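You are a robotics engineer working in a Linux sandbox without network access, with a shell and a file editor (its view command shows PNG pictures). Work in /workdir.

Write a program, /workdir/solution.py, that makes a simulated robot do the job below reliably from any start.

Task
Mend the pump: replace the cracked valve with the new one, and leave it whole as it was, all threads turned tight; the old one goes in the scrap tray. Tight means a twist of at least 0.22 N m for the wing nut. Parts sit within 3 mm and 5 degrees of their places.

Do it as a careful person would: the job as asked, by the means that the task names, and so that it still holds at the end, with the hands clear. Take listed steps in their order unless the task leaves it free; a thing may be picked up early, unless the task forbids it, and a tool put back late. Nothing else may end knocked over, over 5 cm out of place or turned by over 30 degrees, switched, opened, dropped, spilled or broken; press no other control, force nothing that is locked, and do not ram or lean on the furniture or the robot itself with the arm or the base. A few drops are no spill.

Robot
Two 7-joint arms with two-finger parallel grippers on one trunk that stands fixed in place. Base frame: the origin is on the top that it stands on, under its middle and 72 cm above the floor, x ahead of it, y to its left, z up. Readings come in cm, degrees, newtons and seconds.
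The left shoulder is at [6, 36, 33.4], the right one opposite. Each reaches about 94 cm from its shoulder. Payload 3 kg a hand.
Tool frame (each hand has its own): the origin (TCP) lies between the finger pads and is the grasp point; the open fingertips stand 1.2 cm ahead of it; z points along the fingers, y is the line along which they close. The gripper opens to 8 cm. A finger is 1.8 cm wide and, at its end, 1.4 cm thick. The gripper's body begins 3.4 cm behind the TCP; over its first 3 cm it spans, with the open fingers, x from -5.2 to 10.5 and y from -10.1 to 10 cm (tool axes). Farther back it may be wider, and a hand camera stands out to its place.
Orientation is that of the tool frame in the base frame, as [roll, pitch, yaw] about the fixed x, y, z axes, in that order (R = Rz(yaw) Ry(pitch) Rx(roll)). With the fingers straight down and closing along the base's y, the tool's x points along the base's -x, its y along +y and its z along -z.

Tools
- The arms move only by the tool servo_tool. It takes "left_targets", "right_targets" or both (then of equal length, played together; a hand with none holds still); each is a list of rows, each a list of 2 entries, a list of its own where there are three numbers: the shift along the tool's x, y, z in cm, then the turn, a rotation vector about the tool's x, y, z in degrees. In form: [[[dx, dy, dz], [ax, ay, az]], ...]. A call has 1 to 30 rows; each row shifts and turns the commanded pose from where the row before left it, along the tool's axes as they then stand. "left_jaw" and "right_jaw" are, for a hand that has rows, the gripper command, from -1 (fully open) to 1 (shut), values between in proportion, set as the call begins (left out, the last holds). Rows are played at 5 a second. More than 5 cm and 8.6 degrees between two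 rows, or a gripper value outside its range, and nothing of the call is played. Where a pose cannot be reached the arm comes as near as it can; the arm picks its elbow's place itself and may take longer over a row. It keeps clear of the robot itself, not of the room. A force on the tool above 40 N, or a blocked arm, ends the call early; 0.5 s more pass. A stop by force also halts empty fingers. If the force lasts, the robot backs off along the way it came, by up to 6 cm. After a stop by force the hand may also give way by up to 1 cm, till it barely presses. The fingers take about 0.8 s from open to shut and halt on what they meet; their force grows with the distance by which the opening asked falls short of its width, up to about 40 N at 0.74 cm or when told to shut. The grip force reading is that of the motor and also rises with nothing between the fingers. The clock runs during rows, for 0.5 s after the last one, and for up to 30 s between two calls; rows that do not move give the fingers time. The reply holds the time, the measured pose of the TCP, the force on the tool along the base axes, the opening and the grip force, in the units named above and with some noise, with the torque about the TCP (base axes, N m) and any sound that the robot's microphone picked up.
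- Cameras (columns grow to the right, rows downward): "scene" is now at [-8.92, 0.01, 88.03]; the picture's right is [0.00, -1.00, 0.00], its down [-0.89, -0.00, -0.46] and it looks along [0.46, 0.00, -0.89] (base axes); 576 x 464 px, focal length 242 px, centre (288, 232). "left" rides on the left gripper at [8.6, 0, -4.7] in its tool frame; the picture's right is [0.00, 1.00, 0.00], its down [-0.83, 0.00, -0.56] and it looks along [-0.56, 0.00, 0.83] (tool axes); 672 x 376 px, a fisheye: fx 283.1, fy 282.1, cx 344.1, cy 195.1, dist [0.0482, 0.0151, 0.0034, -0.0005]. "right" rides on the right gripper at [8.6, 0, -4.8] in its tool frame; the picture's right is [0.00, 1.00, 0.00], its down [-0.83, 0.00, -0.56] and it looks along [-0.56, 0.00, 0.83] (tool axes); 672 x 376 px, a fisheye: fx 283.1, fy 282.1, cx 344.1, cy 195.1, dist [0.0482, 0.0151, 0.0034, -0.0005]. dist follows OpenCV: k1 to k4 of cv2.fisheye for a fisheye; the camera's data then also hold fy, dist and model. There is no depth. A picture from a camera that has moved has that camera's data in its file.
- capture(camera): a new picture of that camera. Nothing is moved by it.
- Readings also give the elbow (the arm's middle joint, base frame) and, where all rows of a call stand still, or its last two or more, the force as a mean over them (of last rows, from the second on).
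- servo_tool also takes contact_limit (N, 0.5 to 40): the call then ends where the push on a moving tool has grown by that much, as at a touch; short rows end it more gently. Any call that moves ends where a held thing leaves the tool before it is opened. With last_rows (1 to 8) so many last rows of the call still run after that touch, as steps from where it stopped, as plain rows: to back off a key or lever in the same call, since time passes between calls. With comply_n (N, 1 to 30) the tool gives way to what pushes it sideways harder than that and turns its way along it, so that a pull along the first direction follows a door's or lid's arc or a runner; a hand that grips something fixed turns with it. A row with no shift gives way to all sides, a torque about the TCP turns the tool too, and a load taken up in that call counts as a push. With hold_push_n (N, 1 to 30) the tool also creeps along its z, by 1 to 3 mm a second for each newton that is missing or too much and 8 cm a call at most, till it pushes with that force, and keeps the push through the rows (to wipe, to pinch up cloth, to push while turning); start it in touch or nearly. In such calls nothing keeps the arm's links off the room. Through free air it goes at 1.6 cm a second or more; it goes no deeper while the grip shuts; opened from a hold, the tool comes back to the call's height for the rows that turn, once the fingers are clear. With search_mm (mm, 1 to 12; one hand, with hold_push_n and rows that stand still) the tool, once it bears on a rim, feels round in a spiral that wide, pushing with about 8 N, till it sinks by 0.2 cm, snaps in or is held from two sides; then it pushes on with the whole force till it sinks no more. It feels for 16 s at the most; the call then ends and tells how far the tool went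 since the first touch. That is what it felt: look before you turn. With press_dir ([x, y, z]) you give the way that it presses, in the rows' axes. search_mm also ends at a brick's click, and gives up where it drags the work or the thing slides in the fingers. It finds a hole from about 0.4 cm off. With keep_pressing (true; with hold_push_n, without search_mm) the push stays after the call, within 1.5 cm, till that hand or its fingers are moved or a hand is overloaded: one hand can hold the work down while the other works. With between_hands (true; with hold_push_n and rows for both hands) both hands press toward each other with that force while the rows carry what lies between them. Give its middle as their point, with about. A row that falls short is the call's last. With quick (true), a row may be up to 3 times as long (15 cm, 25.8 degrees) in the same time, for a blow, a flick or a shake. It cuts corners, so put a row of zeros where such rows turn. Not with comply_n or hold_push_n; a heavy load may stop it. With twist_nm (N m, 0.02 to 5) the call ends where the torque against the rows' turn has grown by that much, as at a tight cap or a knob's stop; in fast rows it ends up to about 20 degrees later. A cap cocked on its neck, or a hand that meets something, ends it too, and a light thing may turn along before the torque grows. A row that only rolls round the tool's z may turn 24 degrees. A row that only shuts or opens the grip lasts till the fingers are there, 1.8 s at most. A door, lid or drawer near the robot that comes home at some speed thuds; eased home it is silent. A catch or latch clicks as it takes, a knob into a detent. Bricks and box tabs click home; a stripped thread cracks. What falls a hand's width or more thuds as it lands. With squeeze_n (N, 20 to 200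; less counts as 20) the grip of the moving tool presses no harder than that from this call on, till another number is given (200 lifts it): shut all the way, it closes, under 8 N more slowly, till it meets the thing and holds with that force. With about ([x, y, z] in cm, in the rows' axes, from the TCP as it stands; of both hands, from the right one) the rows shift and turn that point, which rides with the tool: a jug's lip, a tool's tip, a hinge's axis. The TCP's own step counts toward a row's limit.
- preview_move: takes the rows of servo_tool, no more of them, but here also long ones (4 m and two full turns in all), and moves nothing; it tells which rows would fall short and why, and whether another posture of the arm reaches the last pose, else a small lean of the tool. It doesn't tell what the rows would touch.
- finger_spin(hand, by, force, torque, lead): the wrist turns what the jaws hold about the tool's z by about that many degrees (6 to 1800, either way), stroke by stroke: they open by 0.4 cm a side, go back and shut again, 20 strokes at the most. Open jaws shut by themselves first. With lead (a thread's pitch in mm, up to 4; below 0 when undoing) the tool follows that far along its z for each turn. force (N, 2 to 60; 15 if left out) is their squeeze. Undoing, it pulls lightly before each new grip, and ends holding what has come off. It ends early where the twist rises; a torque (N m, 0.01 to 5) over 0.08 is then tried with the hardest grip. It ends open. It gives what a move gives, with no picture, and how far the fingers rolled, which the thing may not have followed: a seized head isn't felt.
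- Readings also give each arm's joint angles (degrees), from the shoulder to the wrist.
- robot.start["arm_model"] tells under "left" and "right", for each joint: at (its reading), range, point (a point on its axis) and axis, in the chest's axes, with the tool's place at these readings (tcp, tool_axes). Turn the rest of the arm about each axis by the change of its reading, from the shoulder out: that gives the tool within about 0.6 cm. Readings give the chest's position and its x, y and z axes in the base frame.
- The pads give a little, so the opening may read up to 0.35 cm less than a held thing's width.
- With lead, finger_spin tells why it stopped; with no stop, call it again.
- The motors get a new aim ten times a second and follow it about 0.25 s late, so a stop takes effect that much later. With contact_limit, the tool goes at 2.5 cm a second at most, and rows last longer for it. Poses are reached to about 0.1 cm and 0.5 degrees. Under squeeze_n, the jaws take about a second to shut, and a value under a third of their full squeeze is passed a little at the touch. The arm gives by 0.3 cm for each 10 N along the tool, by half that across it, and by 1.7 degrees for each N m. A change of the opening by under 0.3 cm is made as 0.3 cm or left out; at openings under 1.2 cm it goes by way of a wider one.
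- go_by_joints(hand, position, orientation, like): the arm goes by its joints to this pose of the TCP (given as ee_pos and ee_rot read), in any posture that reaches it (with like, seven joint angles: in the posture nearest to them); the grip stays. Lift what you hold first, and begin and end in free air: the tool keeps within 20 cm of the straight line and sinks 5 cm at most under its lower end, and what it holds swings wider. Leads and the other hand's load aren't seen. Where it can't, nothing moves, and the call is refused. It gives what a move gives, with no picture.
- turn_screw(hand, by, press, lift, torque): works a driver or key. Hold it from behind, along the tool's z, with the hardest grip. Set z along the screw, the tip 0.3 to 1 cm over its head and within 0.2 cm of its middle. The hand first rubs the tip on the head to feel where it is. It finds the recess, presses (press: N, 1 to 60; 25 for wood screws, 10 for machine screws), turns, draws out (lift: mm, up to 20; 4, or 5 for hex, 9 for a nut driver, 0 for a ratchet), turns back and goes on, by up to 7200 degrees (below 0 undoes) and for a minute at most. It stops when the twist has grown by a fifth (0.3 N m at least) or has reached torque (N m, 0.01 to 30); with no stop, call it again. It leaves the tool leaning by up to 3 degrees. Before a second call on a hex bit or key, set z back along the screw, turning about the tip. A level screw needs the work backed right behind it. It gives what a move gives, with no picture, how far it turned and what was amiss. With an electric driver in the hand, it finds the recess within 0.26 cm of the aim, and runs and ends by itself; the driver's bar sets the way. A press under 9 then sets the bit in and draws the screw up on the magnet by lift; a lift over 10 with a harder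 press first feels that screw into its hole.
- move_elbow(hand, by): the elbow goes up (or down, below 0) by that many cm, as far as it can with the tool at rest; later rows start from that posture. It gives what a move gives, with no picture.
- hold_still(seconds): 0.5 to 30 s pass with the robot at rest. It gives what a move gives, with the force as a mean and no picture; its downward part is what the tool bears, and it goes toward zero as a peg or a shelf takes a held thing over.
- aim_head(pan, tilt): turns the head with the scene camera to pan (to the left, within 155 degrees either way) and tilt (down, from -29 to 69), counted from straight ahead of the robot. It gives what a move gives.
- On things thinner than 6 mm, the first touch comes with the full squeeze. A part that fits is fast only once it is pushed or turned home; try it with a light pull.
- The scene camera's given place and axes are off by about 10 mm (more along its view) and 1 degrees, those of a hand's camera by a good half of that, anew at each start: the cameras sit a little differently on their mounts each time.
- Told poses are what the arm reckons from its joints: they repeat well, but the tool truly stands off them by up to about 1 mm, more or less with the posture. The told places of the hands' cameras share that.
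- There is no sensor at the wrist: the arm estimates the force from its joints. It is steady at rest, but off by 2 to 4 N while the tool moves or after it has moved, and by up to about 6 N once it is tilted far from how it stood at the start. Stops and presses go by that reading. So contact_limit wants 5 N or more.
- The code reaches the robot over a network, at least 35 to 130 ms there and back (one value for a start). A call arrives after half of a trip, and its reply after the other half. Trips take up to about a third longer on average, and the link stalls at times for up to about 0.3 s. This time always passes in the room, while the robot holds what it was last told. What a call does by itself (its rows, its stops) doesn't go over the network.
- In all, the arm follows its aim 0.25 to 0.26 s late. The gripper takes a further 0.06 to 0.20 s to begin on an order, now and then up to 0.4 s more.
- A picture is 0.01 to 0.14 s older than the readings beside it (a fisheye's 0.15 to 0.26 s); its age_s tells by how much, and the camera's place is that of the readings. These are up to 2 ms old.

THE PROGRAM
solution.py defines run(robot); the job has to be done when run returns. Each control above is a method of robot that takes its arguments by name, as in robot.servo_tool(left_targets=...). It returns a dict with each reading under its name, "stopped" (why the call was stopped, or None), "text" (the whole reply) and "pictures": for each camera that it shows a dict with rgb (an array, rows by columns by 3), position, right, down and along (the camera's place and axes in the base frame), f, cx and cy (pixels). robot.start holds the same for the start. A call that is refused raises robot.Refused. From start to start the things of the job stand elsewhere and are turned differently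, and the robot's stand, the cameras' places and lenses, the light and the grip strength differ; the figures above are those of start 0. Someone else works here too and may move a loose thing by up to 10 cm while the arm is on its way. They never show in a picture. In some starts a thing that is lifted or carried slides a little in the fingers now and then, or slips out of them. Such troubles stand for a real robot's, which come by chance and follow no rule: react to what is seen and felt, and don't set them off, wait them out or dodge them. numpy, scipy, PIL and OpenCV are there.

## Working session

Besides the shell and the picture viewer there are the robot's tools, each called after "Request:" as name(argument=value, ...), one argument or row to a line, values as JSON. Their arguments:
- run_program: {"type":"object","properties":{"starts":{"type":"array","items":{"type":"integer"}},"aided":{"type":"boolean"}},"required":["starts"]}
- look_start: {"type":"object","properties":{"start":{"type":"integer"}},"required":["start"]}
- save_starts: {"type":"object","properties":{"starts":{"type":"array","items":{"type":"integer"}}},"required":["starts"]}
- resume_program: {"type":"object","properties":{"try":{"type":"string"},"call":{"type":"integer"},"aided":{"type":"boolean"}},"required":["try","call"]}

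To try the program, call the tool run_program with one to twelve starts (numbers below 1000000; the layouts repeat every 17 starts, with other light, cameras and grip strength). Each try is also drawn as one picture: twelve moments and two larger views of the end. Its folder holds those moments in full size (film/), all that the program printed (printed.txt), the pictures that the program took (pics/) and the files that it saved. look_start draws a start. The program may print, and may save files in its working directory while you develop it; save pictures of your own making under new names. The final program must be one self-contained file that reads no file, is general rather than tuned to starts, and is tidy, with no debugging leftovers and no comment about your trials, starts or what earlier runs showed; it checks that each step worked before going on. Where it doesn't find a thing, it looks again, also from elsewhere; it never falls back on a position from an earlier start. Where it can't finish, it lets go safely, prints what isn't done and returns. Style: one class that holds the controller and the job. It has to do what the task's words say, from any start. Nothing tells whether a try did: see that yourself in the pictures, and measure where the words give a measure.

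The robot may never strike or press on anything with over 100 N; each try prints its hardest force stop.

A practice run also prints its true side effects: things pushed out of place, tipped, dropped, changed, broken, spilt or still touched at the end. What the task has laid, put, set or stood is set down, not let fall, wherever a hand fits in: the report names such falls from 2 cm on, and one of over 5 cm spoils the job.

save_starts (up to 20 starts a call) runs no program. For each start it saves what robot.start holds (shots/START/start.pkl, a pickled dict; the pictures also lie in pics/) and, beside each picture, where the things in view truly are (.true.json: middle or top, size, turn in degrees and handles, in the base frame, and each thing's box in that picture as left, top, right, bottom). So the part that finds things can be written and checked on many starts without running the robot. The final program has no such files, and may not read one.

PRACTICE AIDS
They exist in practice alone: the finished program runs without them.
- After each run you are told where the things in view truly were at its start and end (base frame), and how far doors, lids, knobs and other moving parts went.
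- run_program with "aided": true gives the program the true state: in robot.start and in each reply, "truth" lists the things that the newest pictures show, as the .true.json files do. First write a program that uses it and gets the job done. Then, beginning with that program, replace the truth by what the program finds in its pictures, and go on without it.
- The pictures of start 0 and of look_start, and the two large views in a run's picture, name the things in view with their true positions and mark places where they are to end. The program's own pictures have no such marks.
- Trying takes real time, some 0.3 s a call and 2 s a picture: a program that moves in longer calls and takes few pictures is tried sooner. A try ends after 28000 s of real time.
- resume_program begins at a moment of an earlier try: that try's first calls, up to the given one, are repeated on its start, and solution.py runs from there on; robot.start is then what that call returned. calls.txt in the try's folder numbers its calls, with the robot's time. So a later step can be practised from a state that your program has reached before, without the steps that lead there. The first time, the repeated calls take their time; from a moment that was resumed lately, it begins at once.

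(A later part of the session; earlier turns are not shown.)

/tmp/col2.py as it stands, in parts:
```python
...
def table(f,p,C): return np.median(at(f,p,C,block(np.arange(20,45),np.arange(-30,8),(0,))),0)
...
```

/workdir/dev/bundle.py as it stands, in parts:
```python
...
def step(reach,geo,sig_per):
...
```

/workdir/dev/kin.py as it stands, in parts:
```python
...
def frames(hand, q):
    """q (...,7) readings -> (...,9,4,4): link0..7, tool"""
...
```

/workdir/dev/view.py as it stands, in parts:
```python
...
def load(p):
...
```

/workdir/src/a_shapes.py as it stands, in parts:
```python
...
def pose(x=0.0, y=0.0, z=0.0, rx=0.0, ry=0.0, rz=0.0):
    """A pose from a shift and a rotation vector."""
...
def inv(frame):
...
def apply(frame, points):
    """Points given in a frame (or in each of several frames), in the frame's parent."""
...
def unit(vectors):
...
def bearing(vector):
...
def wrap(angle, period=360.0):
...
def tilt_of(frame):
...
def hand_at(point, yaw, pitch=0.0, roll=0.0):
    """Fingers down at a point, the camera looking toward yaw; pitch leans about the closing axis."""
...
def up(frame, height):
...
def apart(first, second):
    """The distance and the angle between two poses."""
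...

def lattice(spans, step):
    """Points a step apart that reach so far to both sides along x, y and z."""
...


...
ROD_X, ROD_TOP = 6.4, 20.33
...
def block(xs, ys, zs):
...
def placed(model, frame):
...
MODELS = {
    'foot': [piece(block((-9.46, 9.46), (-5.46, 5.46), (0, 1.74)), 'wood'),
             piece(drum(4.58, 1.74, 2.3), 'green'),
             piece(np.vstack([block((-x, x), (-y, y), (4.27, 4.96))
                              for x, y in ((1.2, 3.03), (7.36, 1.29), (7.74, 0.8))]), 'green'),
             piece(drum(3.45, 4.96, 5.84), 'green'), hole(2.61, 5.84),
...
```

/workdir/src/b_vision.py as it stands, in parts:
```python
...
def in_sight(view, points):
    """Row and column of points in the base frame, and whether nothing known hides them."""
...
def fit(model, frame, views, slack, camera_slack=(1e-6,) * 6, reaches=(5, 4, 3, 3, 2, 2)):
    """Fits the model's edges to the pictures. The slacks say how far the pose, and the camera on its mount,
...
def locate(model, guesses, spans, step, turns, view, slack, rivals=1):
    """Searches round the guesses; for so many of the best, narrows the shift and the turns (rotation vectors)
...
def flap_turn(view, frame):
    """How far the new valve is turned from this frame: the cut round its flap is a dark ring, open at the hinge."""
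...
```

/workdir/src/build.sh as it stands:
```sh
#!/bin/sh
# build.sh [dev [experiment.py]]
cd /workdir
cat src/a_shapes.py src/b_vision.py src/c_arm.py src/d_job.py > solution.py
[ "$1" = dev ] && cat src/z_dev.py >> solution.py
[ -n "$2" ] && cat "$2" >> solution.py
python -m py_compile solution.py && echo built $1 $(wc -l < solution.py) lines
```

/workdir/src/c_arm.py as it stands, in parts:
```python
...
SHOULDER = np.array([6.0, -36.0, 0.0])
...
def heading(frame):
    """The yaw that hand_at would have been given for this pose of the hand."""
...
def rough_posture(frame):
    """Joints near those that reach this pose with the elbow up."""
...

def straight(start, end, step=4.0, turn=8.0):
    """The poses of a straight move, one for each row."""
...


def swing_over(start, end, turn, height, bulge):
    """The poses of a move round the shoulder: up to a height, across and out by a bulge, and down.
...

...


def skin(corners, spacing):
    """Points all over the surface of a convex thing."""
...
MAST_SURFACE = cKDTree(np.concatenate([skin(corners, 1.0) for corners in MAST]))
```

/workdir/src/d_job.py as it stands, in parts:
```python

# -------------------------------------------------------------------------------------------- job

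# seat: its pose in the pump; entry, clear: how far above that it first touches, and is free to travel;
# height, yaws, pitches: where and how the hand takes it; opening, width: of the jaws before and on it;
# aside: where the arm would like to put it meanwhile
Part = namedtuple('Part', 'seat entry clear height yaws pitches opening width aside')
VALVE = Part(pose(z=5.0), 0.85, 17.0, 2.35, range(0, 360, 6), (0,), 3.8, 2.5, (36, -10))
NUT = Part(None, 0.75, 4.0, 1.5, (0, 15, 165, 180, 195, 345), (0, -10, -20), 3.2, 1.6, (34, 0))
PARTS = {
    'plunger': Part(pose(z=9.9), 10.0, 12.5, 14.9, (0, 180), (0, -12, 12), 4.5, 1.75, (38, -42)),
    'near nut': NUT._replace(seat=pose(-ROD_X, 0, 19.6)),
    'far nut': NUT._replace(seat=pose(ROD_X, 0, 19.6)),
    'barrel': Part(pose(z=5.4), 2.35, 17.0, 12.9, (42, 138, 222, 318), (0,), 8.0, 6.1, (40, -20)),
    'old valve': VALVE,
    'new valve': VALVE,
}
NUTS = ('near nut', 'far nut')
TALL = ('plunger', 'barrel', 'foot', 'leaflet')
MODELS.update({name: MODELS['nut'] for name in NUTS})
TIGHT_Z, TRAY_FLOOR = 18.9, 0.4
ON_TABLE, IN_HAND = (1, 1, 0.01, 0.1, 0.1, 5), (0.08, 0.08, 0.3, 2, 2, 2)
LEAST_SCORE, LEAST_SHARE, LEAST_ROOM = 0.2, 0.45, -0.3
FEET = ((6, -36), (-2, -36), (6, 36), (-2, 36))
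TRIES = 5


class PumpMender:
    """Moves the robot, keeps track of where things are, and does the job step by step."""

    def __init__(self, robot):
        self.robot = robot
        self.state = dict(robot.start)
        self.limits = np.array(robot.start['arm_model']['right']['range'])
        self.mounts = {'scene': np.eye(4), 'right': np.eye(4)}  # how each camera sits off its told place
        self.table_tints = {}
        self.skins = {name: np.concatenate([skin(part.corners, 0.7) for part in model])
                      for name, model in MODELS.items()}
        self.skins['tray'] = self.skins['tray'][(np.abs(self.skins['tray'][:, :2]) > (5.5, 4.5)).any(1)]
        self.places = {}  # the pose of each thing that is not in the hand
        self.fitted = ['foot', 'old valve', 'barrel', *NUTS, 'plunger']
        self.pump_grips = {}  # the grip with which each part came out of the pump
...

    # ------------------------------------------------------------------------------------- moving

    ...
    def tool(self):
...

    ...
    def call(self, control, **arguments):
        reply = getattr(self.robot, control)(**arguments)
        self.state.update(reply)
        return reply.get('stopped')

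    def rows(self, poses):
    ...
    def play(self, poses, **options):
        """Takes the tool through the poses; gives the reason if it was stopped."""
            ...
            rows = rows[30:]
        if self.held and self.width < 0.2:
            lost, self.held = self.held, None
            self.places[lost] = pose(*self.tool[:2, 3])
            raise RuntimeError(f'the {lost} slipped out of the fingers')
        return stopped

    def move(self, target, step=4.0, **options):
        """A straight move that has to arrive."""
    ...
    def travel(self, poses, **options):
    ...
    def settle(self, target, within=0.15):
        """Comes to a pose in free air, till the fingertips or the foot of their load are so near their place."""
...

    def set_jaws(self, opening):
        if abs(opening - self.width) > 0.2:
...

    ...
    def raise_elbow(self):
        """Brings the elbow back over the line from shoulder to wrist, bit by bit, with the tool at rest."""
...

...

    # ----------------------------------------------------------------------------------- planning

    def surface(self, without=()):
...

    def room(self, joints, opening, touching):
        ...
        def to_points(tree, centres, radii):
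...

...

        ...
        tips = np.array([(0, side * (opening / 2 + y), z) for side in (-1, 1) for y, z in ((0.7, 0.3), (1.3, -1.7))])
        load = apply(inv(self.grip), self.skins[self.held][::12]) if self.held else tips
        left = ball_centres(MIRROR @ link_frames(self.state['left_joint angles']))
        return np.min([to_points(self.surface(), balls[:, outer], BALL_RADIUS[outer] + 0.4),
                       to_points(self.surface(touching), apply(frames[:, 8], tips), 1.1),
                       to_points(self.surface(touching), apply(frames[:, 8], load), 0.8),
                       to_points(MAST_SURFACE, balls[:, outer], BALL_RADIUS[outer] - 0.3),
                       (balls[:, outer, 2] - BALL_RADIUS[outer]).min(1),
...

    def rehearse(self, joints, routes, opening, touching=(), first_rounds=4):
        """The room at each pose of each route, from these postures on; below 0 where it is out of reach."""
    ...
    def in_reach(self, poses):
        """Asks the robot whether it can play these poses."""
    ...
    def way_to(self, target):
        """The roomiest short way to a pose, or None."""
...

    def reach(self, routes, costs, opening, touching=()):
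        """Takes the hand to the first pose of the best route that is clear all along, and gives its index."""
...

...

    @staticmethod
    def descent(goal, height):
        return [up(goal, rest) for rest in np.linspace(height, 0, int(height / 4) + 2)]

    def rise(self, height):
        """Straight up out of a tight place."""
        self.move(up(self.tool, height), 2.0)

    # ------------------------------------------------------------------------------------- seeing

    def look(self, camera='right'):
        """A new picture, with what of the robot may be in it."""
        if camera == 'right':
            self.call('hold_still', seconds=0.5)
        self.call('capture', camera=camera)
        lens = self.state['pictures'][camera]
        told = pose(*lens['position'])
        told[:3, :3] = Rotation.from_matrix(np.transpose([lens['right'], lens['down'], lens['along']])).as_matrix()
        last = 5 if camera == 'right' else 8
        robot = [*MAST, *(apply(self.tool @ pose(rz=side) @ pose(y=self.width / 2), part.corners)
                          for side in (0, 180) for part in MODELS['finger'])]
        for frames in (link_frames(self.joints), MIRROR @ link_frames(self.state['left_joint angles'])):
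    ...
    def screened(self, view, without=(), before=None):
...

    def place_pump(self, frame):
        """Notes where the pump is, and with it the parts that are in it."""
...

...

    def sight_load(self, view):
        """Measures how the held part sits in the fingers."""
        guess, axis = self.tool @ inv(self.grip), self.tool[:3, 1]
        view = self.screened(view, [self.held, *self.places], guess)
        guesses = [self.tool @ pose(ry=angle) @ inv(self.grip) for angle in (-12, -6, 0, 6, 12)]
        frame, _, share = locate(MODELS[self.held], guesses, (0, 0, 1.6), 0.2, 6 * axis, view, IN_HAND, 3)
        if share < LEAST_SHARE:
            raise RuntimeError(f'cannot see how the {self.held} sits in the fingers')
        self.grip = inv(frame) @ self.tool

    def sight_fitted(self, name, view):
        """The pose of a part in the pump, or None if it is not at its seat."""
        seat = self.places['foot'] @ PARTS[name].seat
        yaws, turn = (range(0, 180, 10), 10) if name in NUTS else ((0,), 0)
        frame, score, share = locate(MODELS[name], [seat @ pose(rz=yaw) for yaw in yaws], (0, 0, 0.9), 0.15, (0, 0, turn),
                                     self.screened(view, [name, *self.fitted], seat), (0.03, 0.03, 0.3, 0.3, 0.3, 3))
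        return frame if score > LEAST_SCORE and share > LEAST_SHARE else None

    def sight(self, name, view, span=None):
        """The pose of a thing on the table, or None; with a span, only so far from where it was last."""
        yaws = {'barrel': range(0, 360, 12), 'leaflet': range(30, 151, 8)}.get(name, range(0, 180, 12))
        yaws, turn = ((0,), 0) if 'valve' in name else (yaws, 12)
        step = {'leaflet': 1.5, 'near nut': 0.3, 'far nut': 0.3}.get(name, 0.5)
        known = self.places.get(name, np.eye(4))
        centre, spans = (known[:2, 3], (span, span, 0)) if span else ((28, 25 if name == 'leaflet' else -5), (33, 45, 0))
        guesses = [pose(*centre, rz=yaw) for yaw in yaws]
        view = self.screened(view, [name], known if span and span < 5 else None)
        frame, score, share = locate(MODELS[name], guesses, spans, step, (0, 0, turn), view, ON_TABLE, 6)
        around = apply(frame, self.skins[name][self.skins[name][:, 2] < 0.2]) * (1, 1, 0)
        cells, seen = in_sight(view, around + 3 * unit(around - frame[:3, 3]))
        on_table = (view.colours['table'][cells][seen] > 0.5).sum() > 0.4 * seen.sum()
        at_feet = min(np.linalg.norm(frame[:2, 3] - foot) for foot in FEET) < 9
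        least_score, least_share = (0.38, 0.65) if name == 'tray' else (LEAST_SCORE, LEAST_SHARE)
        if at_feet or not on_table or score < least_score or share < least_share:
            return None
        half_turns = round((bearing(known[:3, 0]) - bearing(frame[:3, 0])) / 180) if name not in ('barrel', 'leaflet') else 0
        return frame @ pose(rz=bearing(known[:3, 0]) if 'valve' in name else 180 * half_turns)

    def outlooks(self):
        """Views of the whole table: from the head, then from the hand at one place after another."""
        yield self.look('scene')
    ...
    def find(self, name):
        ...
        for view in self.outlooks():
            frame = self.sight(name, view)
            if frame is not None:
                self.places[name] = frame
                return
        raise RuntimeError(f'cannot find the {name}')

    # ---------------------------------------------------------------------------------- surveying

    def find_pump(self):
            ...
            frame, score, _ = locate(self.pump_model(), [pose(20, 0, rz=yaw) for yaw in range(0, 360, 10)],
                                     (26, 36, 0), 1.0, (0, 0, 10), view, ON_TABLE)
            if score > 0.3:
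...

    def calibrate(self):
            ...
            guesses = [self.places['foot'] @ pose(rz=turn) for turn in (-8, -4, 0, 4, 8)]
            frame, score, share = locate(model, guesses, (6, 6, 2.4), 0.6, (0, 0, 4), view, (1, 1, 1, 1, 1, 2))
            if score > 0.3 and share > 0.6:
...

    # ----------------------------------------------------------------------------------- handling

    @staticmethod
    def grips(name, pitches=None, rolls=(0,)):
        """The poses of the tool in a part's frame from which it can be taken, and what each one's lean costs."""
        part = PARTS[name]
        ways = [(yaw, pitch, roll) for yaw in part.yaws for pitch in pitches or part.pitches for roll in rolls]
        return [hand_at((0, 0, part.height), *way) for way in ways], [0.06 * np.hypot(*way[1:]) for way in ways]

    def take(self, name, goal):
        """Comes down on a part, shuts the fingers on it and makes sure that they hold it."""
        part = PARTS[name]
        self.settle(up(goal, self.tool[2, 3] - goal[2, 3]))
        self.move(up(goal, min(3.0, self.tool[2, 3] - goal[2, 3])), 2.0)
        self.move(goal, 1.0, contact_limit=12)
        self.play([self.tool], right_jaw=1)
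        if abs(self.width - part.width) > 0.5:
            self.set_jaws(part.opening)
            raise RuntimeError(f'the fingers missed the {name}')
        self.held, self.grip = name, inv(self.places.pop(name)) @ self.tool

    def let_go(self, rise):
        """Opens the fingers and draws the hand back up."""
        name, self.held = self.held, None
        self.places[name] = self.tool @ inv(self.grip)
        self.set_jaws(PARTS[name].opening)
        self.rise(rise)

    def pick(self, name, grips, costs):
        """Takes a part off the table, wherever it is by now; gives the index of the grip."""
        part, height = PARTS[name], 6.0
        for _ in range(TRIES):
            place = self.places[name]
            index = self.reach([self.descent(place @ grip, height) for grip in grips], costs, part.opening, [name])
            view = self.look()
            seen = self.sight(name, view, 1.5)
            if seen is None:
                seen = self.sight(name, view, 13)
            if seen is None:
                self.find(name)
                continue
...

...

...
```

```bash
cd /workdir; python - <<'E'
s=open('src/d_job.py').read()
def between(a,b): return s[s.index(a):s.index(b)]
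head='''
# -------------------------------------------------------------------------------------------- job

# seat: its pose in the pump; entry, clear: how far above that it first touches, and is free to travel;
# height, yaws, pitches: where and how the hand takes it; opening, width: of the jaws before and on it;
# aside: where the arm would like to put it meanwhile
Part = namedtuple('Part', 'seat entry clear height yaws pitches opening width aside')
VALVE = Part(pose(z=5.0), 0.85, 17.0, 2.35, range(0, 360, 6), (0,), 3.8, 2.5, (36, -10))
NUT = Part(None, 0.75, 4.0, 1.5, (0, 180, 15, 165, 195, 345), (0, -10, -20), 3.2, 1.6, (34, 0))
PARTS = {
    'plunger': Part(pose(z=9.9), 10.0, 12.5, 14.9, (0, 180), (0, -12, 12), 4.5, 1.75, (38, -42)),
    'near nut': NUT._replace(seat=pose(-ROD_X, 0, 19.62)),
    'far nut': NUT._replace(seat=pose(ROD_X, 0, 19.62)),
    'barrel': Part(pose(z=5.4), 2.35, 17.0, 12.9, (42, 138, 222, 318), (0,), 8.0, 6.1, (40, -20)),
    'old valve': VALVE,
    'new valve': VALVE,
}
# rests: the tilts, and the spins about its own axis, with which a fallen part can lie;
# height, opening, width: where it is then taken across its axis, and with what jaws
Fallen = namedtuple('Fallen', 'rests height opening width')
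FALLEN = {
    'plunger': Fallen([(85, spin) for spin in (0, 30, -30, 60, -60)], 7.0, 3.0, 0.6),
    'nut': Fallen([(90, 21), (90, -21), (114, 0), (180, 0)], 1.7, 5.5, 3.6),
    'barrel': Fallen([(70, 129), (70, -129), (87, 15), (87, -15), (67, 90), (67, -90), (180, 0)], 8.7, 8.0, 5.0),
    'valve': Fallen([(131, 0), (180, 0)], 0.2, 7.0, 4.9),
}
NUTS = ('near nut', 'far nut')
TALL = ('plunger', 'barrel', 'foot', 'leaflet')
MODELS.update({name: MODELS['nut'] for name in NUTS})
YOKE_TOP, NUT_TURNS, TRAY_FLOOR = 18.9, 6.03, 0.4
ON_TABLE, LYING, IN_HAND = (1, 1, 0.01, 0.1, 0.1, 5), (1, 1, 0.1, 4, 4, 5), (0.04, 0.03, 0.2, 1.5, 1.5, 2)
LEAST_SCORE, LEAST_SHARE, LEAST_ROOM = 0.2, 0.45, -0.3
FEET = ((6, -36), (-2, -36), (6, 36), (-2, 36))
TRIES = 5


def kind(name):
    return name.split()[-1]


class PumpMender:
    """Moves the robot, keeps track of where things are, and does the job step by step."""

    def __init__(self, robot):
        self.robot = robot
        self.state = dict(robot.start)
        self.limits = np.array(robot.start['arm_model']['right']['range'])
        self.mounts = {'scene': np.eye(4), 'right': np.eye(4)}  # how each camera sits off its told place
        self.table_tints = {}
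        self.skins = {name: np.concatenate([skin(part.corners, 0.7) for part in model])
                      for name, model in MODELS.items()}
        self.skins['tray'] = self.skins['tray'][(np.abs(self.skins['tray'][:, :2]) > (5.5, 4.5)).any(1)]
        self.places = {}  # the pose of each thing that is known to rest somewhere
        self.released = {}  # where each part left the fingers, till it has been seen again
        self.upset = set()  # the parts that may have fallen over
        self.fitted = ['foot', 'old valve', 'barrel', *NUTS, 'plunger']
        self.seat_grips = {'nut': self.grips('far nut')[0][:2]}  # the grips with which parts go into the pump
        self.held = None
        self.grip = None  # the tool's pose in the frame of what it holds
        self.held_width = 0.0
        self.bare = None  # spots on the table with nothing near them
        self.safe_z = 0.0  # the height from which the hand last came down

'''
moving=between("    # ------------------------------------------------------------------------------------- moving","    # ----------------------------------------------------------------------------------- planning")
moving=moving.replace('''        reply = getattr(self.robot, control)(**arguments)
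        self.state.update(reply)
        return reply.get('stopped')
''','''        """Uses one of the robot's controls; gives the reason if it was stopped, and notices a lost load."""
        reply = getattr(self.robot, control)(**arguments)
        self.state.update(reply)
        stopped = reply.get('stopped')
        if self.held and (self.width < self.held_width / 2 or 'left the tool' in str(stopped)):
            self.upset.add(self.held)
            raise RuntimeError(f'the {self.release()} slipped out of the fingers')
        return stopped

    def release(self):
        """Notes that the held part is no longer held; gives its name."""
        name, self.held = self.held, None
        self.released[name] = self.tool @ inv(self.grip)
        return name
''').replace('''        if self.held and self.width < 0.2:
            lost, self.held = self.held, None
            self.places[lost] = pose(*self.tool[:2, 3])
            raise RuntimeError(f'the {lost} slipped out of the fingers')
''','').replace('''    def set_jaws(self''','''    def rise(self, height):
        self.move(up(self.tool, height), 2.0)

    def set_jaws(self''')
planning=between("    # ----------------------------------------------------------------------------------- planning","    def reach(self")
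planning=planning.replace('''        load = apply(inv(self.grip), self.skins[self.held][::12]) if self.held else tips
''','''        load = apply(frames[:, 8], apply(inv(self.grip), self.skins[self.held][::12]) if self.held else tips)
''').replace('''                       to_points(self.surface(touching), apply(frames[:, 8], load), 0.8),
''','''                       to_points(self.surface(touching), load, 0.8),
                       to_points(MAST_SURFACE, load, 0.8),
                       load[..., 2].min(1) + (4 if 'table' in touching else -1),
''')
planning+='''    def rooms_along(self, routes, opening, touching):
        """The least room along each route, for an arm that begins it with the elbow up."""
        joints = np.array([rough_posture(route[0]) for route in routes])
        return self.rehearse(joints, routes, opening, touching, 25).min(1)

    def approach(self, routes, costs, opening, touching=()):
        """Takes the hand to the first pose of the best route that is clear all along; gives its index, or None."""
        def room_from_here(route):
            return self.rehearse(self.joints[None], [route], opening, touching).min()

        rooms = self.rooms_along(routes, opening, touching)
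        for index in np.argsort(np.array(costs) - rooms.clip(max=2.5) - 30 * rooms.clip(max=0.3))[:12]:
            way = rooms[index] >= LEAST_ROOM and self.way_to(routes[index][0])
            if not way:
                continue
            self.travel(way, **({} if self.held else {'right_jaw': 1 - opening / 4}))
            if abs(self.joints[2]) > 25 or room_from_here(routes[index]) < min(rooms[index], 1.2) - 0.2:
                self.raise_elbow()
            if room_from_here(routes[index]) >= LEAST_ROOM and self.in_reach(routes[index]):
                self.safe_z = self.tool[2, 3]
                return index
        return None

    def reach(self, routes, costs, opening, touching=()):
        """Like approach, where the job cannot go on otherwise."""
        index = self.approach(routes, costs, opening, touching)
        if index is None:
            raise RuntimeError('the arm has no clear way there')
        return index

'''
seeing=between("    # ------------------------------------------------------------------------------------- seeing","    def sight_load(self")
seeing=seeing.replace('''    def place_pump(self''','''    def seat(self, name):
        return self.places['foot'] @ PARTS[name].seat

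    def place_pump(self''')
seeing+='''    def sight_load(self, view):
        """Checks how the held part sits in the fingers, and searches for it there if it has slid."""
        view = self.screened(view, [self.held, *self.places], self.tool @ inv(self.grip))
        view = view._replace(camera=inv(self.tool) @ view.camera)
        model = placed(MODELS[self.held], inv(self.grip))
        change, _, share = fit(model, np.eye(4), [view], IN_HAND)
        if share < 0.7:
            guesses = [pose(ry=pitch, rz=yaw) for pitch in (0, -7, 7, -14, 14) for yaw in (0, -15, 15)]
            slid = locate(model, guesses, (0.4, 0, 1.6), 0.2, np.diag((4, 7, 12)), view, IN_HAND, 4)
            change = slid.frame if slid.share > max(share + 0.12, LEAST_SHARE) else change
        self.grip = self.grip @ inv(change)

    def sight_seat(self, name, view):
        """Looks whether a part is on its seat in the pump, and notes its pose if so."""
        self.sight_pump(view)
        seat = self.seat(name)
        view = self.screened(view, [name, *self.fitted], seat)
        heights = (0, YOKE_TOP - seat[2, 3]) if name in NUTS else (0,)
        yaws = range(0, 180, 10) if name in NUTS else (0,)
        found = max((locate(MODELS[name], [up(seat, height) @ pose(rz=yaw) for yaw in yaws], (0.15, 0.15, 0), 0.15,
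                            [(0, 0, 10)], view, (0.1, 0.1, 0.05, 0.3, 0.3, 3)) for height in heights), key=merit)
        if found.score > LEAST_SCORE and found.share > LEAST_SHARE:
            self.places[name] = found.frame
            return True
        return False

    def resting(self, name, turn, spot):
        """The pose of a thing that is turned so, with its middle over a spot and its lowest point on it."""
        points = apply(turn, self.skins[name])
        return pose(*np.subtract(spot, (*points.mean(0)[:2], points[:, 2].min()))) @ turn

    def sight(self, name, view, last=None, span=0.0):
        """Looks for a thing on the table, anywhere or within a span of its last pose, and notes its pose if found."""
        round_, upset, middle = kind(name) == 'valve', name in self.upset, pose(*self.skins[name].mean(0))
        yaws = {'barrel': range(0, 360, 12), 'leaflet': range(30, 151, 8)}.get(name, range(0, 180, 12))
        turns = [pose(rz=yaw) for yaw in ((0,) if round_ else yaws)]
        turns += [pose(rz=yaw) @ pose(rx=tilt) @ pose(rz=spin)
                  for tilt, spin in (FALLEN[kind(name)].rests if upset else ()) for yaw in range(0, 360, 15)]
        spot = (last @ middle)[:3, 3] * (1, 1, 0) if span else (28, 25 if name == 'leaflet' else -5, 0)
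        view = self.screened(view, [name, 'tray'], last if 0 < span < 5 else None)
        found = locate(placed(MODELS[name], inv(middle)), [self.resting(name, turn, spot) @ middle for turn in turns],
                       (span, span, 0) if span else (33, 45, 0), {'leaflet': 1.5, 'nut': 0.3}.get(kind(name), 0.5),
                       [(0, 0, 12)], view, LYING if upset else ON_TABLE, 10 if upset else 6)
        frame = found.frame @ inv(middle)
        around = apply(frame, self.skins[name])
        around = around[around[:, 2] < around[:, 2].min() + 0.3] * (1, 1, 0)
        cells, seen = in_sight(view, around + 3 * unit(around - found.frame[:3, 3] * (1, 1, 0)))
        on_table = span or (view.colours['table'][cells][seen] > 0.5).sum() > 0.4 * seen.sum()
        at_feet = min(np.linalg.norm(frame[:2, 3] - foot) for foot in FEET) < 9
        least_score, least_share = (0.38, 0.65) if name == 'tray' else (LEAST_SCORE, LEAST_SHARE)
        if at_feet or not on_table or found.score < least_score or found.share < least_share:
            return False
        if tilt_of(frame) < 15:
            self.upset.discard(name)
            frame = pose(*frame[:2, 3], rz=bearing(frame[:3, 0]))
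            if name == 'new valve':
                frame = frame @ pose(rz=flap_turn(view, frame))
            elif span and name != 'barrel':
                turn = bearing(last[:3, 0]) - bearing(frame[:3, 0])
                frame = frame @ pose(rz=turn if round_ else 180 * round(turn / 180))
        self.places[name] = frame
        return True

    def outlooks(self, last):
        """Views of the table: from the hand round a pose, if one is given, then from the head and from farther off."""
        near = [] if last is None else [(*last[:2, 3], 22, heading(self.tool) + turn) for turn in (0, 120, -120)]
        wide = [(22, -13, 32, 170), (24, 9, 32, 120), (38, -12, 32, 0), (29, -33, 32, 260), (37, 16, 32, 50)]
        if last is None:
            yield self.look('scene')
        for x, y, z, yaw in near + wide:
            spots = [[hand_at((x, y, z + higher), yaw + turn) @ pose(x=8)] for higher in (0, 6, 12) for turn in (0, -25, 25)]
            if self.approach(spots, 0.5 * np.arange(9), self.width) is not None:
                yield self.look()
                yield self.look('scene')

    def find(self, name, last=None):
        """Looks for a thing from here if it was here last, and then all over the table."""
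        if last is not None:
            view = self.look()
            if any(self.sight(name, view, last, span) for span in (2, 13)):
                return
        if not any(self.sight(name, view) for view in self.outlooks(last)):
            raise RuntimeError(f'cannot find the {name}')

    def trace(self, name):
        """Finds a part that has left the fingers: in its seat if it was over that, else on the table."""
        last, seat = self.released[name], self.seat(name)
        if np.linalg.norm((last - seat)[:2, 3]) < 2.5:
            for _ in range(3):
                if np.linalg.norm((self.tool - seat)[:2, 3]) < 3 and self.sight_seat(name, self.look()):
                    self.fitted.append(name)
                    self.upset.discard(name)
                    break
                turns = np.arange(0, 360, 20)
                self.reach([[hand_at(seat[:3, 3] + (0, 0, PARTS[name].height + 4), heading(self.tool) + turn)]
                            for turn in turns], 0.05 * np.abs(np.abs(wrap(turns)) - 50), PARTS[name].opening)
            else:
                self.upset.add(name)
        if name not in self.fitted:
            self.find(name, last)
        del self.released[name]

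'''
surveying=between("    # ---------------------------------------------------------------------------------- surveying","    # ----------------------------------------------------------------------------------- handling")
surveying=surveying.replace("1.0, (0, 0, 10), view","1.0, [(0, 0, 10)], view").replace("0.6, (0, 0, 4), view","0.6, [(0, 0, 4)], view").replace('''            frame = self.sight(name, view)
            if frame is None:
                self.find(name)
            else:
                self.places[name] = frame
''','''            if not self.sight(name, view):
                self.find(name)
''')
rest='''    # ----------------------------------------------------------------------------------- handling

    @staticmethod
    def grips(name, pitches=None, rolls=(0,)):
        """The poses of the tool in a part's frame from which it can be taken, and what each one's lean costs."""
        part = PARTS[name]
        ways = [(yaw, pitch, roll) for pitch in pitches or part.pitches for roll in rolls for yaw in part.yaws]
        return [hand_at((0, 0, part.height), *way) for way in ways], [0.06 * np.hypot(*way[1:]) for way in ways]

    def holds(self, name, place):
        """The poses of the hand that can take a part which rests like this, the best first, and their costs."""
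        if tilt_of(place) < 15:
            wanted = self.seat_grips.get(kind(name), [])
            grips, costs = self.grips(name, (0, -20, 20, -30, 30, 40, 50), (0, -10, 10))
            return [place @ grip for grip in wanted + grips], [0] * len(wanted) + [4 + cost for cost in costs]
        toward = bearing(place[:3, 2] if tilt_of(place) < 165 else place[:3, 1])
        ways = [(180, -27), (0, 40), (180, -18), (0, 30), (180, -9), (0, 15), (180, 0), (0, 0)]
        waist = apply(place, (0, 0, FALLEN[kind(name)].height))
        hands = [hand_at(waist, toward + turn, pitch) @ pose(z=-0.4) for turn, pitch in ways]
        tips = block((-0.95, 0.95), (0,), (1.25,))
        hands = [up(hand, max(0.25 - apply(hand, tips)[:, 2].min(), 0)) for hand in hands]
        return hands, [0.5 * index + (6 if name in TALL and not turn else 0) for index, (turn, _) in enumerate(ways)]

    def take(self, name, goal, jaws):
        """Comes down on a part, shuts the fingers on it and makes sure that they hold it."""
        self.settle(up(goal, self.tool[2, 3] - goal[2, 3]))
        self.move(up(goal, min(3.0, self.tool[2, 3] - goal[2, 3])), 2.0)
        self.move(goal, 1.0, contact_limit=12)
        self.play([self.tool], right_jaw=1)
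        if abs(self.width - jaws.width) > 0.5 or self.width < 0.2:
            self.set_jaws(jaws.opening)
            raise RuntimeError(f'the fingers missed the {name}')
        off_centre = (inv(self.tool) @ goal)[1, 3]
        return inv(self.places[name]) @ self.tool @ pose(y=off_centre)

    def hold(self, name, grip):
        self.held, self.grip, self.held_width = name, grip, self.width
        del self.places[name]

    def let_go(self, way):
        """Opens the fingers and draws the hand back."""
        self.release()
        self.set_jaws(min(self.width + 1.8, 8.0))
        self.move(self.tool @ pose(z=-way), 2.0)

    def pick(self, name):
        """Takes a part off the table, wherever it is by now."""
        for _ in range(TRIES):
            jaws = FALLEN[kind(name)] if name in self.upset else PARTS[name]
            hands, costs = self.holds(name, self.places[name])
            index = self.reach([descent(hand, 6.0) for hand in hands], costs, jaws.opening, [name, 'table'])
            self.find(name, self.places[name])
            again = self.holds(name, self.places[name])[0]
            if len(again) == len(hands) and close(again[index], up(self.tool, -6.0), 1.0, 10):
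                self.hold(name, self.take(name, again[index], jaws))
                self.rise(3.0)
                return
        raise RuntimeError(f'the {name} is never where it was seen')

    def set_down(self, target):
        """Lowers the held part onto a pose that it is over, till it touches."""
        self.sight_load(self.look())
        if tilt_of(target) > 5:
            self.upset.add(self.held)
        self.move(up(target @ self.grip, 1.0), 1.5)
        self.play(straight(self.tool, up(target @ self.grip, -0.05), 0.25), contact_limit=6)
        self.let_go(6.0)

    def routes_down(self, targets, height):
        """For each pose of the held part, the hand's way down to it and back out."""
        return [descent(target @ self.grip, height) + [target @ self.grip @ pose(z=-6)] for target in targets]

    def put_aside(self):
        """Stands the held part on bare table, away from the rest, and turned so that it can well be taken again.
        Where the hand would have to lean too far for that, the part is left as upright as may be."""
        name, spots = self.held, self.bare
        costs = 0.1 * np.linalg.norm(spots[:, :2] - PARTS[name].aside, axis=1)
        costs += 2 * ((31 if name in TALL else 36) - np.linalg.norm(spots - SHOULDER, axis=1)).clip(0)
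        for other, place in self.places.items():
            wanted = 22 if name in TALL or other in TALL else 12 if other == 'tray' else 8
            costs = costs + (wanted - np.linalg.norm(spots[:, :2] - place[:2, 3], axis=1)).clip(0)
        best = np.argsort(costs)[:200:12]
        lean = unit(np.cross(self.grip[:3, 2], (0, 0, -1))) * (180 - tilt_of(self.grip))
        parts = (0,) if np.linalg.norm(lean) < 15 else (0, 1) if name in TALL else np.linspace(0, 1, 9)
        targets, totals = [], []
        for yaw, part in product(range(0, 360, 20), parts):
            turn = pose(rz=yaw) @ pose(0, 0, 0, *part * lean)
            again = self.holds(name, self.resting(name, turn, spots[best[0]]))[0][0]
            targets += [self.resting(name, turn, spots[index]) for index in best]
            totals += list(costs[best] + 0.15 * tilt_of(turn) + wrist_strain(again)
                           + 0.005 * abs(wrap(heading(turn @ self.grip) - heading(self.tool))))
        self.set_down(targets[self.reach(self.routes_down(targets, 4.0), totals, self.width, ['table'])])

    def scrap(self):
        """Lays the held valve in the tray, leaning the hand where the arm is cramped."""
        ways = list(product(((0, 0), (2, 1), (2, -1), (-2, 1), (-2, -1)), range(0, 360, 15), (0, 15, 30, 40, -15, -30)))
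        costs = [0.06 * abs(pitch) + 0.2 * np.hypot(*spot) for spot, _, pitch in ways]
        for _ in range(TRIES):
            tray = self.places['tray']
            targets = [self.resting(self.held, hand_at((0, 0, 0), yaw, pitch) @ inv(self.grip),
                                    apply(tray, (*spot, TRAY_FLOOR))) for spot, yaw, pitch in ways]
            index = self.reach(self.routes_down(targets, 8.0), costs, self.width + 1.3, ['table'])
            self.find('tray', tray)
            if close(tray, self.places['tray'], 0.7, 10) and close(self.tool, targets[index] @ self.grip, 9, 5):
                self.set_down(targets[index])
                return
        raise RuntimeError('the tray is never where it was seen')

    def pull_out(self, name):
        """Takes a part by its grip and draws it straight up out of the pump."""
        part = PARTS[name]
        grips, costs = self.grips(name)
        index = self.reach([descent(self.places[name] @ grip, part.clear) for grip in grips], costs, part.opening,
                           self.fitted)
        if name in NUTS:
            self.check_nut(name)
        else:
            self.sight_pump(self.look())
        self.seat_grips.setdefault(kind(name), [grips[index]])
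        self.hold(name, self.take(name, self.places[name] @ grips[index], part))
        self.fitted.remove(name)
        top = up(self.tool, part.clear)
        if self.play(straight(self.tool, up(self.tool, part.entry + 0.3), 0.4), contact_limit=8 if name in NUTS else 25):
            self.let_go(4.0)
        else:
            self.move(top, 2.0)

    def insert(self):
        """Lowers the held part into its seat in the pump; with a grip that does not allow that, puts it aside."""
        name, part = self.held, PARTS[self.held]
        ways = list(product(range(0, 360, 5), (72, 48))) if name in NUTS else [(0, 0)]
        seats = [self.seat(name) @ pose(rz=yaw) for yaw, _ in ways]
        routes = [descent(seat @ self.grip, part.clear) + stroke(seat, self.grip, turn, 24)[1:]
                  for seat, (_, turn) in zip(seats, ways)]
        costs = [0.003 * abs(wrap(heading(route[0]) - heading(self.tool))) - 0.1 * turn
                 for route, (_, turn) in zip(routes, ways)]
        index = self.approach(routes, costs, part.opening, self.fitted) if tilt_of(self.grip) > 163 else None
        if index is None:
            self.put_aside()
            return

        def goal(height=0.0):
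            return up(self.seat(name) @ pose(rz=ways[index][0]) @ self.grip, height)

        def height_left():
            view = self.look()
            self.sight_load(view)
            self.sight_pump(view)
            return self.tool[2, 3] - goal()[2, 3]

        self.settle(goal(height_left()))
        for _ in range(TRIES):
            self.move(goal(part.entry + 1.0), 2.0)
            height_left()
            self.settle(goal(part.entry + 0.5), 0.05)
            self.play(straight(self.tool, goal(-0.1), 0.25 if part.entry < 5 else 0.5), contact_limit=7)
            if self.tool[2, 3] - goal()[2, 3] > 0.25:
                self.play([self.tool], hold_push_n=8, search_mm=3, press_dir=(-self.tool[2, :3]).tolist())
            if height_left() < 0.3:
                self.let_go(5.0)
                return
            self.rise(goal(part.entry + 1.0)[2, 3] - self.tool[2, 3])
        raise RuntimeError(f'the {name} does not go into its place')

    # --------------------------------------------------------------------------------------- nuts

    def check_nut(self, name):
        """Measures a nut from where the hand is; gives its pose."""
        if not self.sight_seat(name, self.look()):
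            raise RuntimeError(f'cannot see the {name}')
        return self.places[name]

    def dip(self, name):
        """Lowers the shut fingertips between a nut's wings. Gives the hand's pose that would put them on its axis,
        and the point of their orbit at which they are."""
        axis = pose(*self.seat(name)[:2, 3], 21.0)
        ways = list(product(range(0, 360, 5), (0, -10, -20)))
        leans = [np.radians(pitch) for _, pitch in ways]
        hands = [hand_at((0, 0, 0), bearing(self.places['foot'][:3, 0]) + yaw, pitch)
                 @ pose(z=(0.7 + 0.9 * np.sin(lean)) / np.cos(lean) - 1.2) for (yaw, pitch), lean in zip(ways, leans)]
        routes = [[up(axis @ hand, 4), *orbit(axis @ hand, np.arange(0.125, 1, 0.25))] for hand in hands]
        costs = [0.08 * abs(pitch) + (wrap(yaw, 90) / 20) ** 2 + 0.002 * abs(wrap(heading(hand) - heading(self.tool)))
                 for (yaw, pitch), hand in zip(ways, hands)]
        hand = hands[self.reach(routes, costs, NUT.opening, self.fitted)]
        nut = self.check_nut(name)
        hand = pose(*nut[:2, 3], 21.0) @ hand
        start = wrap(bearing(nut[:3, 0]) + 90 - heading(hand), 180) / 360
        spot = orbit(hand, [start])[0]
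        self.set_jaws(0)
        self.settle(up(spot, self.tool[2, 3] - spot[2, 3]))
        self.move(spot, 1.0, contact_limit=10)
        return hand, start

    def crank(self, hand, start, end, rows_per_turn, **options):
        """Takes the fingertips round the hub, so that they push a wing ahead of them."""
        return self.play(orbit(hand, np.linspace(start, end, int(abs(end - start) * rows_per_turn) + 2)[1:]), **options)

    def leave_nut(self, name):
        """Eases off the nut, rises and looks at it; gives its height."""
        push = np.array(self.state['right_contact_force']) * (1, 1, 0)
        self.play([pose(*0.03 * push) @ self.tool] + straight(self.tool, up(self.tool, 4.0), 2.0))
        self.set_jaws(NUT.opening)
        return self.check_nut(name)[2, 3]

    def unscrew(self, name):
        """Turns a nut off its thread, and leaves its wings in line with the hand."""
        hand, start = self.dip(name)
        end = round(start + NUT_TURNS + 1.1) - 0.12
        stopped = self.crank(hand, start, start + 0.35, 40) or self.crank(hand, start + 0.35, end, 15)
        if self.leave_nut(name) < YOKE_TOP + 0.35 or stopped:
            raise RuntimeError(f'the {name} does not come loose')

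    def run_down(self, name, turns, force=10):
        """Turns a nut on by so many turns, or till it resists with that force; says whether it did resist."""
        hand, start = self.dip(name)
        stopped = self.crank(hand, start, start - turns - 0.15, 20 if force < 20 else 60, contact_limit=force)
        if self.leave_nut(name) > YOKE_TOP + 0.35:
            raise RuntimeError(f'the {name} is not down on the yoke')
        return bool(stopped)

    def tighten(self, name, torque):
        """Grips a nut by its hub and turns it on, stroke by stroke, till it resists with this torque.
        Where the hand has no room to turn, the fingertips push the wing instead."""
        ways = list(product((0, 180, -20, 160), (0, -10), (96, 72, 48, 24)))
        grips = [hand_at((0, 0, NUT.height), yaw, pitch) for yaw, pitch, _ in ways]
        costs = [0.05 * abs(pitch) - 0.04 * (turn - wrap(yaw, 180)) + 0.05 * abs(wrap(yaw, 180)) for yaw, pitch, turn in ways]
        for _ in range(TRIES):
            nut = self.places[name]
            routes = [[up(nut @ grip, 4), *stroke(nut, grip, turn, 24)] for grip, (*_, turn) in zip(grips, ways)]
            index = self.approach(routes, costs, NUT.opening, self.fitted)
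            if index is None:
                if self.run_down(name, 0.5, force=28):
                    return
                continue
            seen = self.check_nut(name)
            if abs(wrap(bearing(seen[:3, 0]) - bearing(nut[:3, 0]), 180)) > 10:
                continue
            nut = pose(*(seen - nut)[:3, 3]) @ nut
            self.take(name, nut @ grips[index], NUT)
            for hand in stroke(nut, grips[index], ways[index][2], 6)[1:]:
                stopped = self.play([hand] * 3)
                tight = self.state['right_ft_torque'][2] > torque
                if tight or stopped:
                    break
            self.set_jaws(NUT.opening)
            self.rise(4.0)
            if self.check_nut(name)[2, 3] < YOKE_TOP + 0.35 and tight:
                return
        raise RuntimeError(f'the {name} does not get tight')

    # -------------------------------------------------------------------------------------- steps

    def stands_aside(self, name):
        return name not in self.upset and np.linalg.norm((self.places[name] - self.places['foot'])[:2, 3]) > 18

    def lies_in_tray(self, name):
        middle = apply(inv(self.places['tray']) @ self.places[name], self.skins[name].mean(0))
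        return (np.abs(middle[:2]) < (4.2, 3.2)).all()

    def sits_in_pump(self, name):
        return name in self.fitted and close(self.places[name], self.seat(name), 0.9, 181 if name in NUTS else 5)

    def bring(self, name, arrived, deliver):
        """Fetches a part, from the pump or from the table, and delivers it, till it is seen to have arrived."""
        for _ in range(TRIES):
            if name in self.released:
                self.trace(name)
            if name in self.places and arrived(name):
                return
            if name in self.fitted:
                if name in NUTS:
                    self.unscrew(name)
                self.pull_out(name)
            elif not self.held:
                self.pick(name)
            if self.held:
                deliver()
        raise RuntimeError(f'the {name} does not stay where it is put')

    def withdraw(self):
        self.rise(8.0)

    def steps(self):
        def take_out(name):
            return f'take out the {name}', partial(self.bring, name, self.stands_aside, self.put_aside)

        def put_in(name):
            return f'put in the {name}', partial(self.bring, name, self.sits_in_pump, self.insert)

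        def tighten(name, torque):
            return f'tighten the {name}', partial(self.tighten, name, torque)

        return [('find the things', self.survey),
                take_out('plunger'), take_out('near nut'), take_out('far nut'), take_out('barrel'),
                ('scrap the old valve', partial(self.bring, 'old valve', self.lies_in_tray, self.scrap)),
                put_in('new valve'), put_in('barrel'),
                put_in('far nut'), ('run the far nut down', partial(self.run_down, 'far nut', NUT_TURNS)),
                put_in('near nut'), ('run the near nut down', partial(self.run_down, 'near nut', NUT_TURNS + 2)),
                tighten('near nut', 0.4), tighten('far nut', 0.55), tighten('near nut', 0.55),
                put_in('plunger'), ('clear the hand', self.withdraw)]

    def back_off(self):
        """After a trouble: opens fingers that carry nothing, and goes back up to where the hand came from."""
        if not self.held and self.width > 0.5:
            self.set_jaws(min(self.width + 1.5, 8.0))
        self.play(straight(self.tool, up(self.tool, max(self.safe_z - self.tool[2, 3], 0)), 2.0))
        self.raise_elbow()

    def attempt(self, what, step):
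        """Tries a step several times; says whether it worked."""
        for again in range(TRIES):
            try:
                if again:
                    self.back_off()
                step()
                return True
            except (RuntimeError, self.robot.Refused) as trouble:
                print(f'Trying to {what}: {trouble}')
        return False

    def give_up(self):
        """Sets down what the hand holds and draws the hand away."""
        self.back_off()
        if self.held:
            self.put_aside()
        self.withdraw()

    def run(self):
        steps = self.steps()
        while steps and self.attempt(*steps[0]):
            steps.pop(0)
        if steps:
            self.attempt('let go', self.give_up)
        print('Not done: ' + ', '.join(what for what, _ in steps) if steps else 'The pump is mended.')


def run(robot):
    PumpMender(robot).run()
'''
open('src/d_job.py','w').write(head+moving+planning+seeing+surveying+rest)
p='src/a_shapes.py'; a=open(p).read()
a=a.replace('''def lattice(''','''def close(first, second, distance, angle):
    return bool(np.all(np.less(apart(first, second), (distance, angle))))


def lattice(''')
open(p,'w').write(a)
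p='src/c_arm.py'; a=open(p).read()
a=a.replace('''def straight(''','''def wrist_strain(frame):
    """A cost that grows as the last joint would near an end of its range in this pose."""
    return ((rough_posture(frame)[6] + 45) / 100) ** 4


def straight(''').replace('''def swing_over(''','''def descent(goal, height):
    return [up(goal, rest) for rest in np.linspace(height, 0, int(height / 4) + 2)]


def stroke(frame, grip, turn, step):
    """The hand's poses as it turns a thing clockwise."""
    return [frame @ pose(rz=-angle) @ grip for angle in range(0, turn + 1, step)]


def orbit(hand, turns):
    """The hand's poses as the shut fingertips circle a nut's hub; turn 0 lies toward the hand's yaw."""
    angles = np.linspace(0, 2 * np.pi, 361)
    rim = np.c_[np.cos(angles), np.sin(angles)]
    path = np.sign(rim.round(6)) * (0.9, 1.4) + 1.25 * rim
    run = np.r_[0, np.cumsum(np.linalg.norm(np.diff(path, axis=0), axis=1))]
    points = np.transpose([np.interp(np.mod(turns, 1), run / run[-1], side) for side in (*path.T, 0 * run)])
    return [pose(*shift) @ hand for shift in apply(pose(rz=heading(hand)), points)]


def swing_over(''')
open(p,'w').write(a)
E
src/build.sh
```

```text
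built 1331 lines
```

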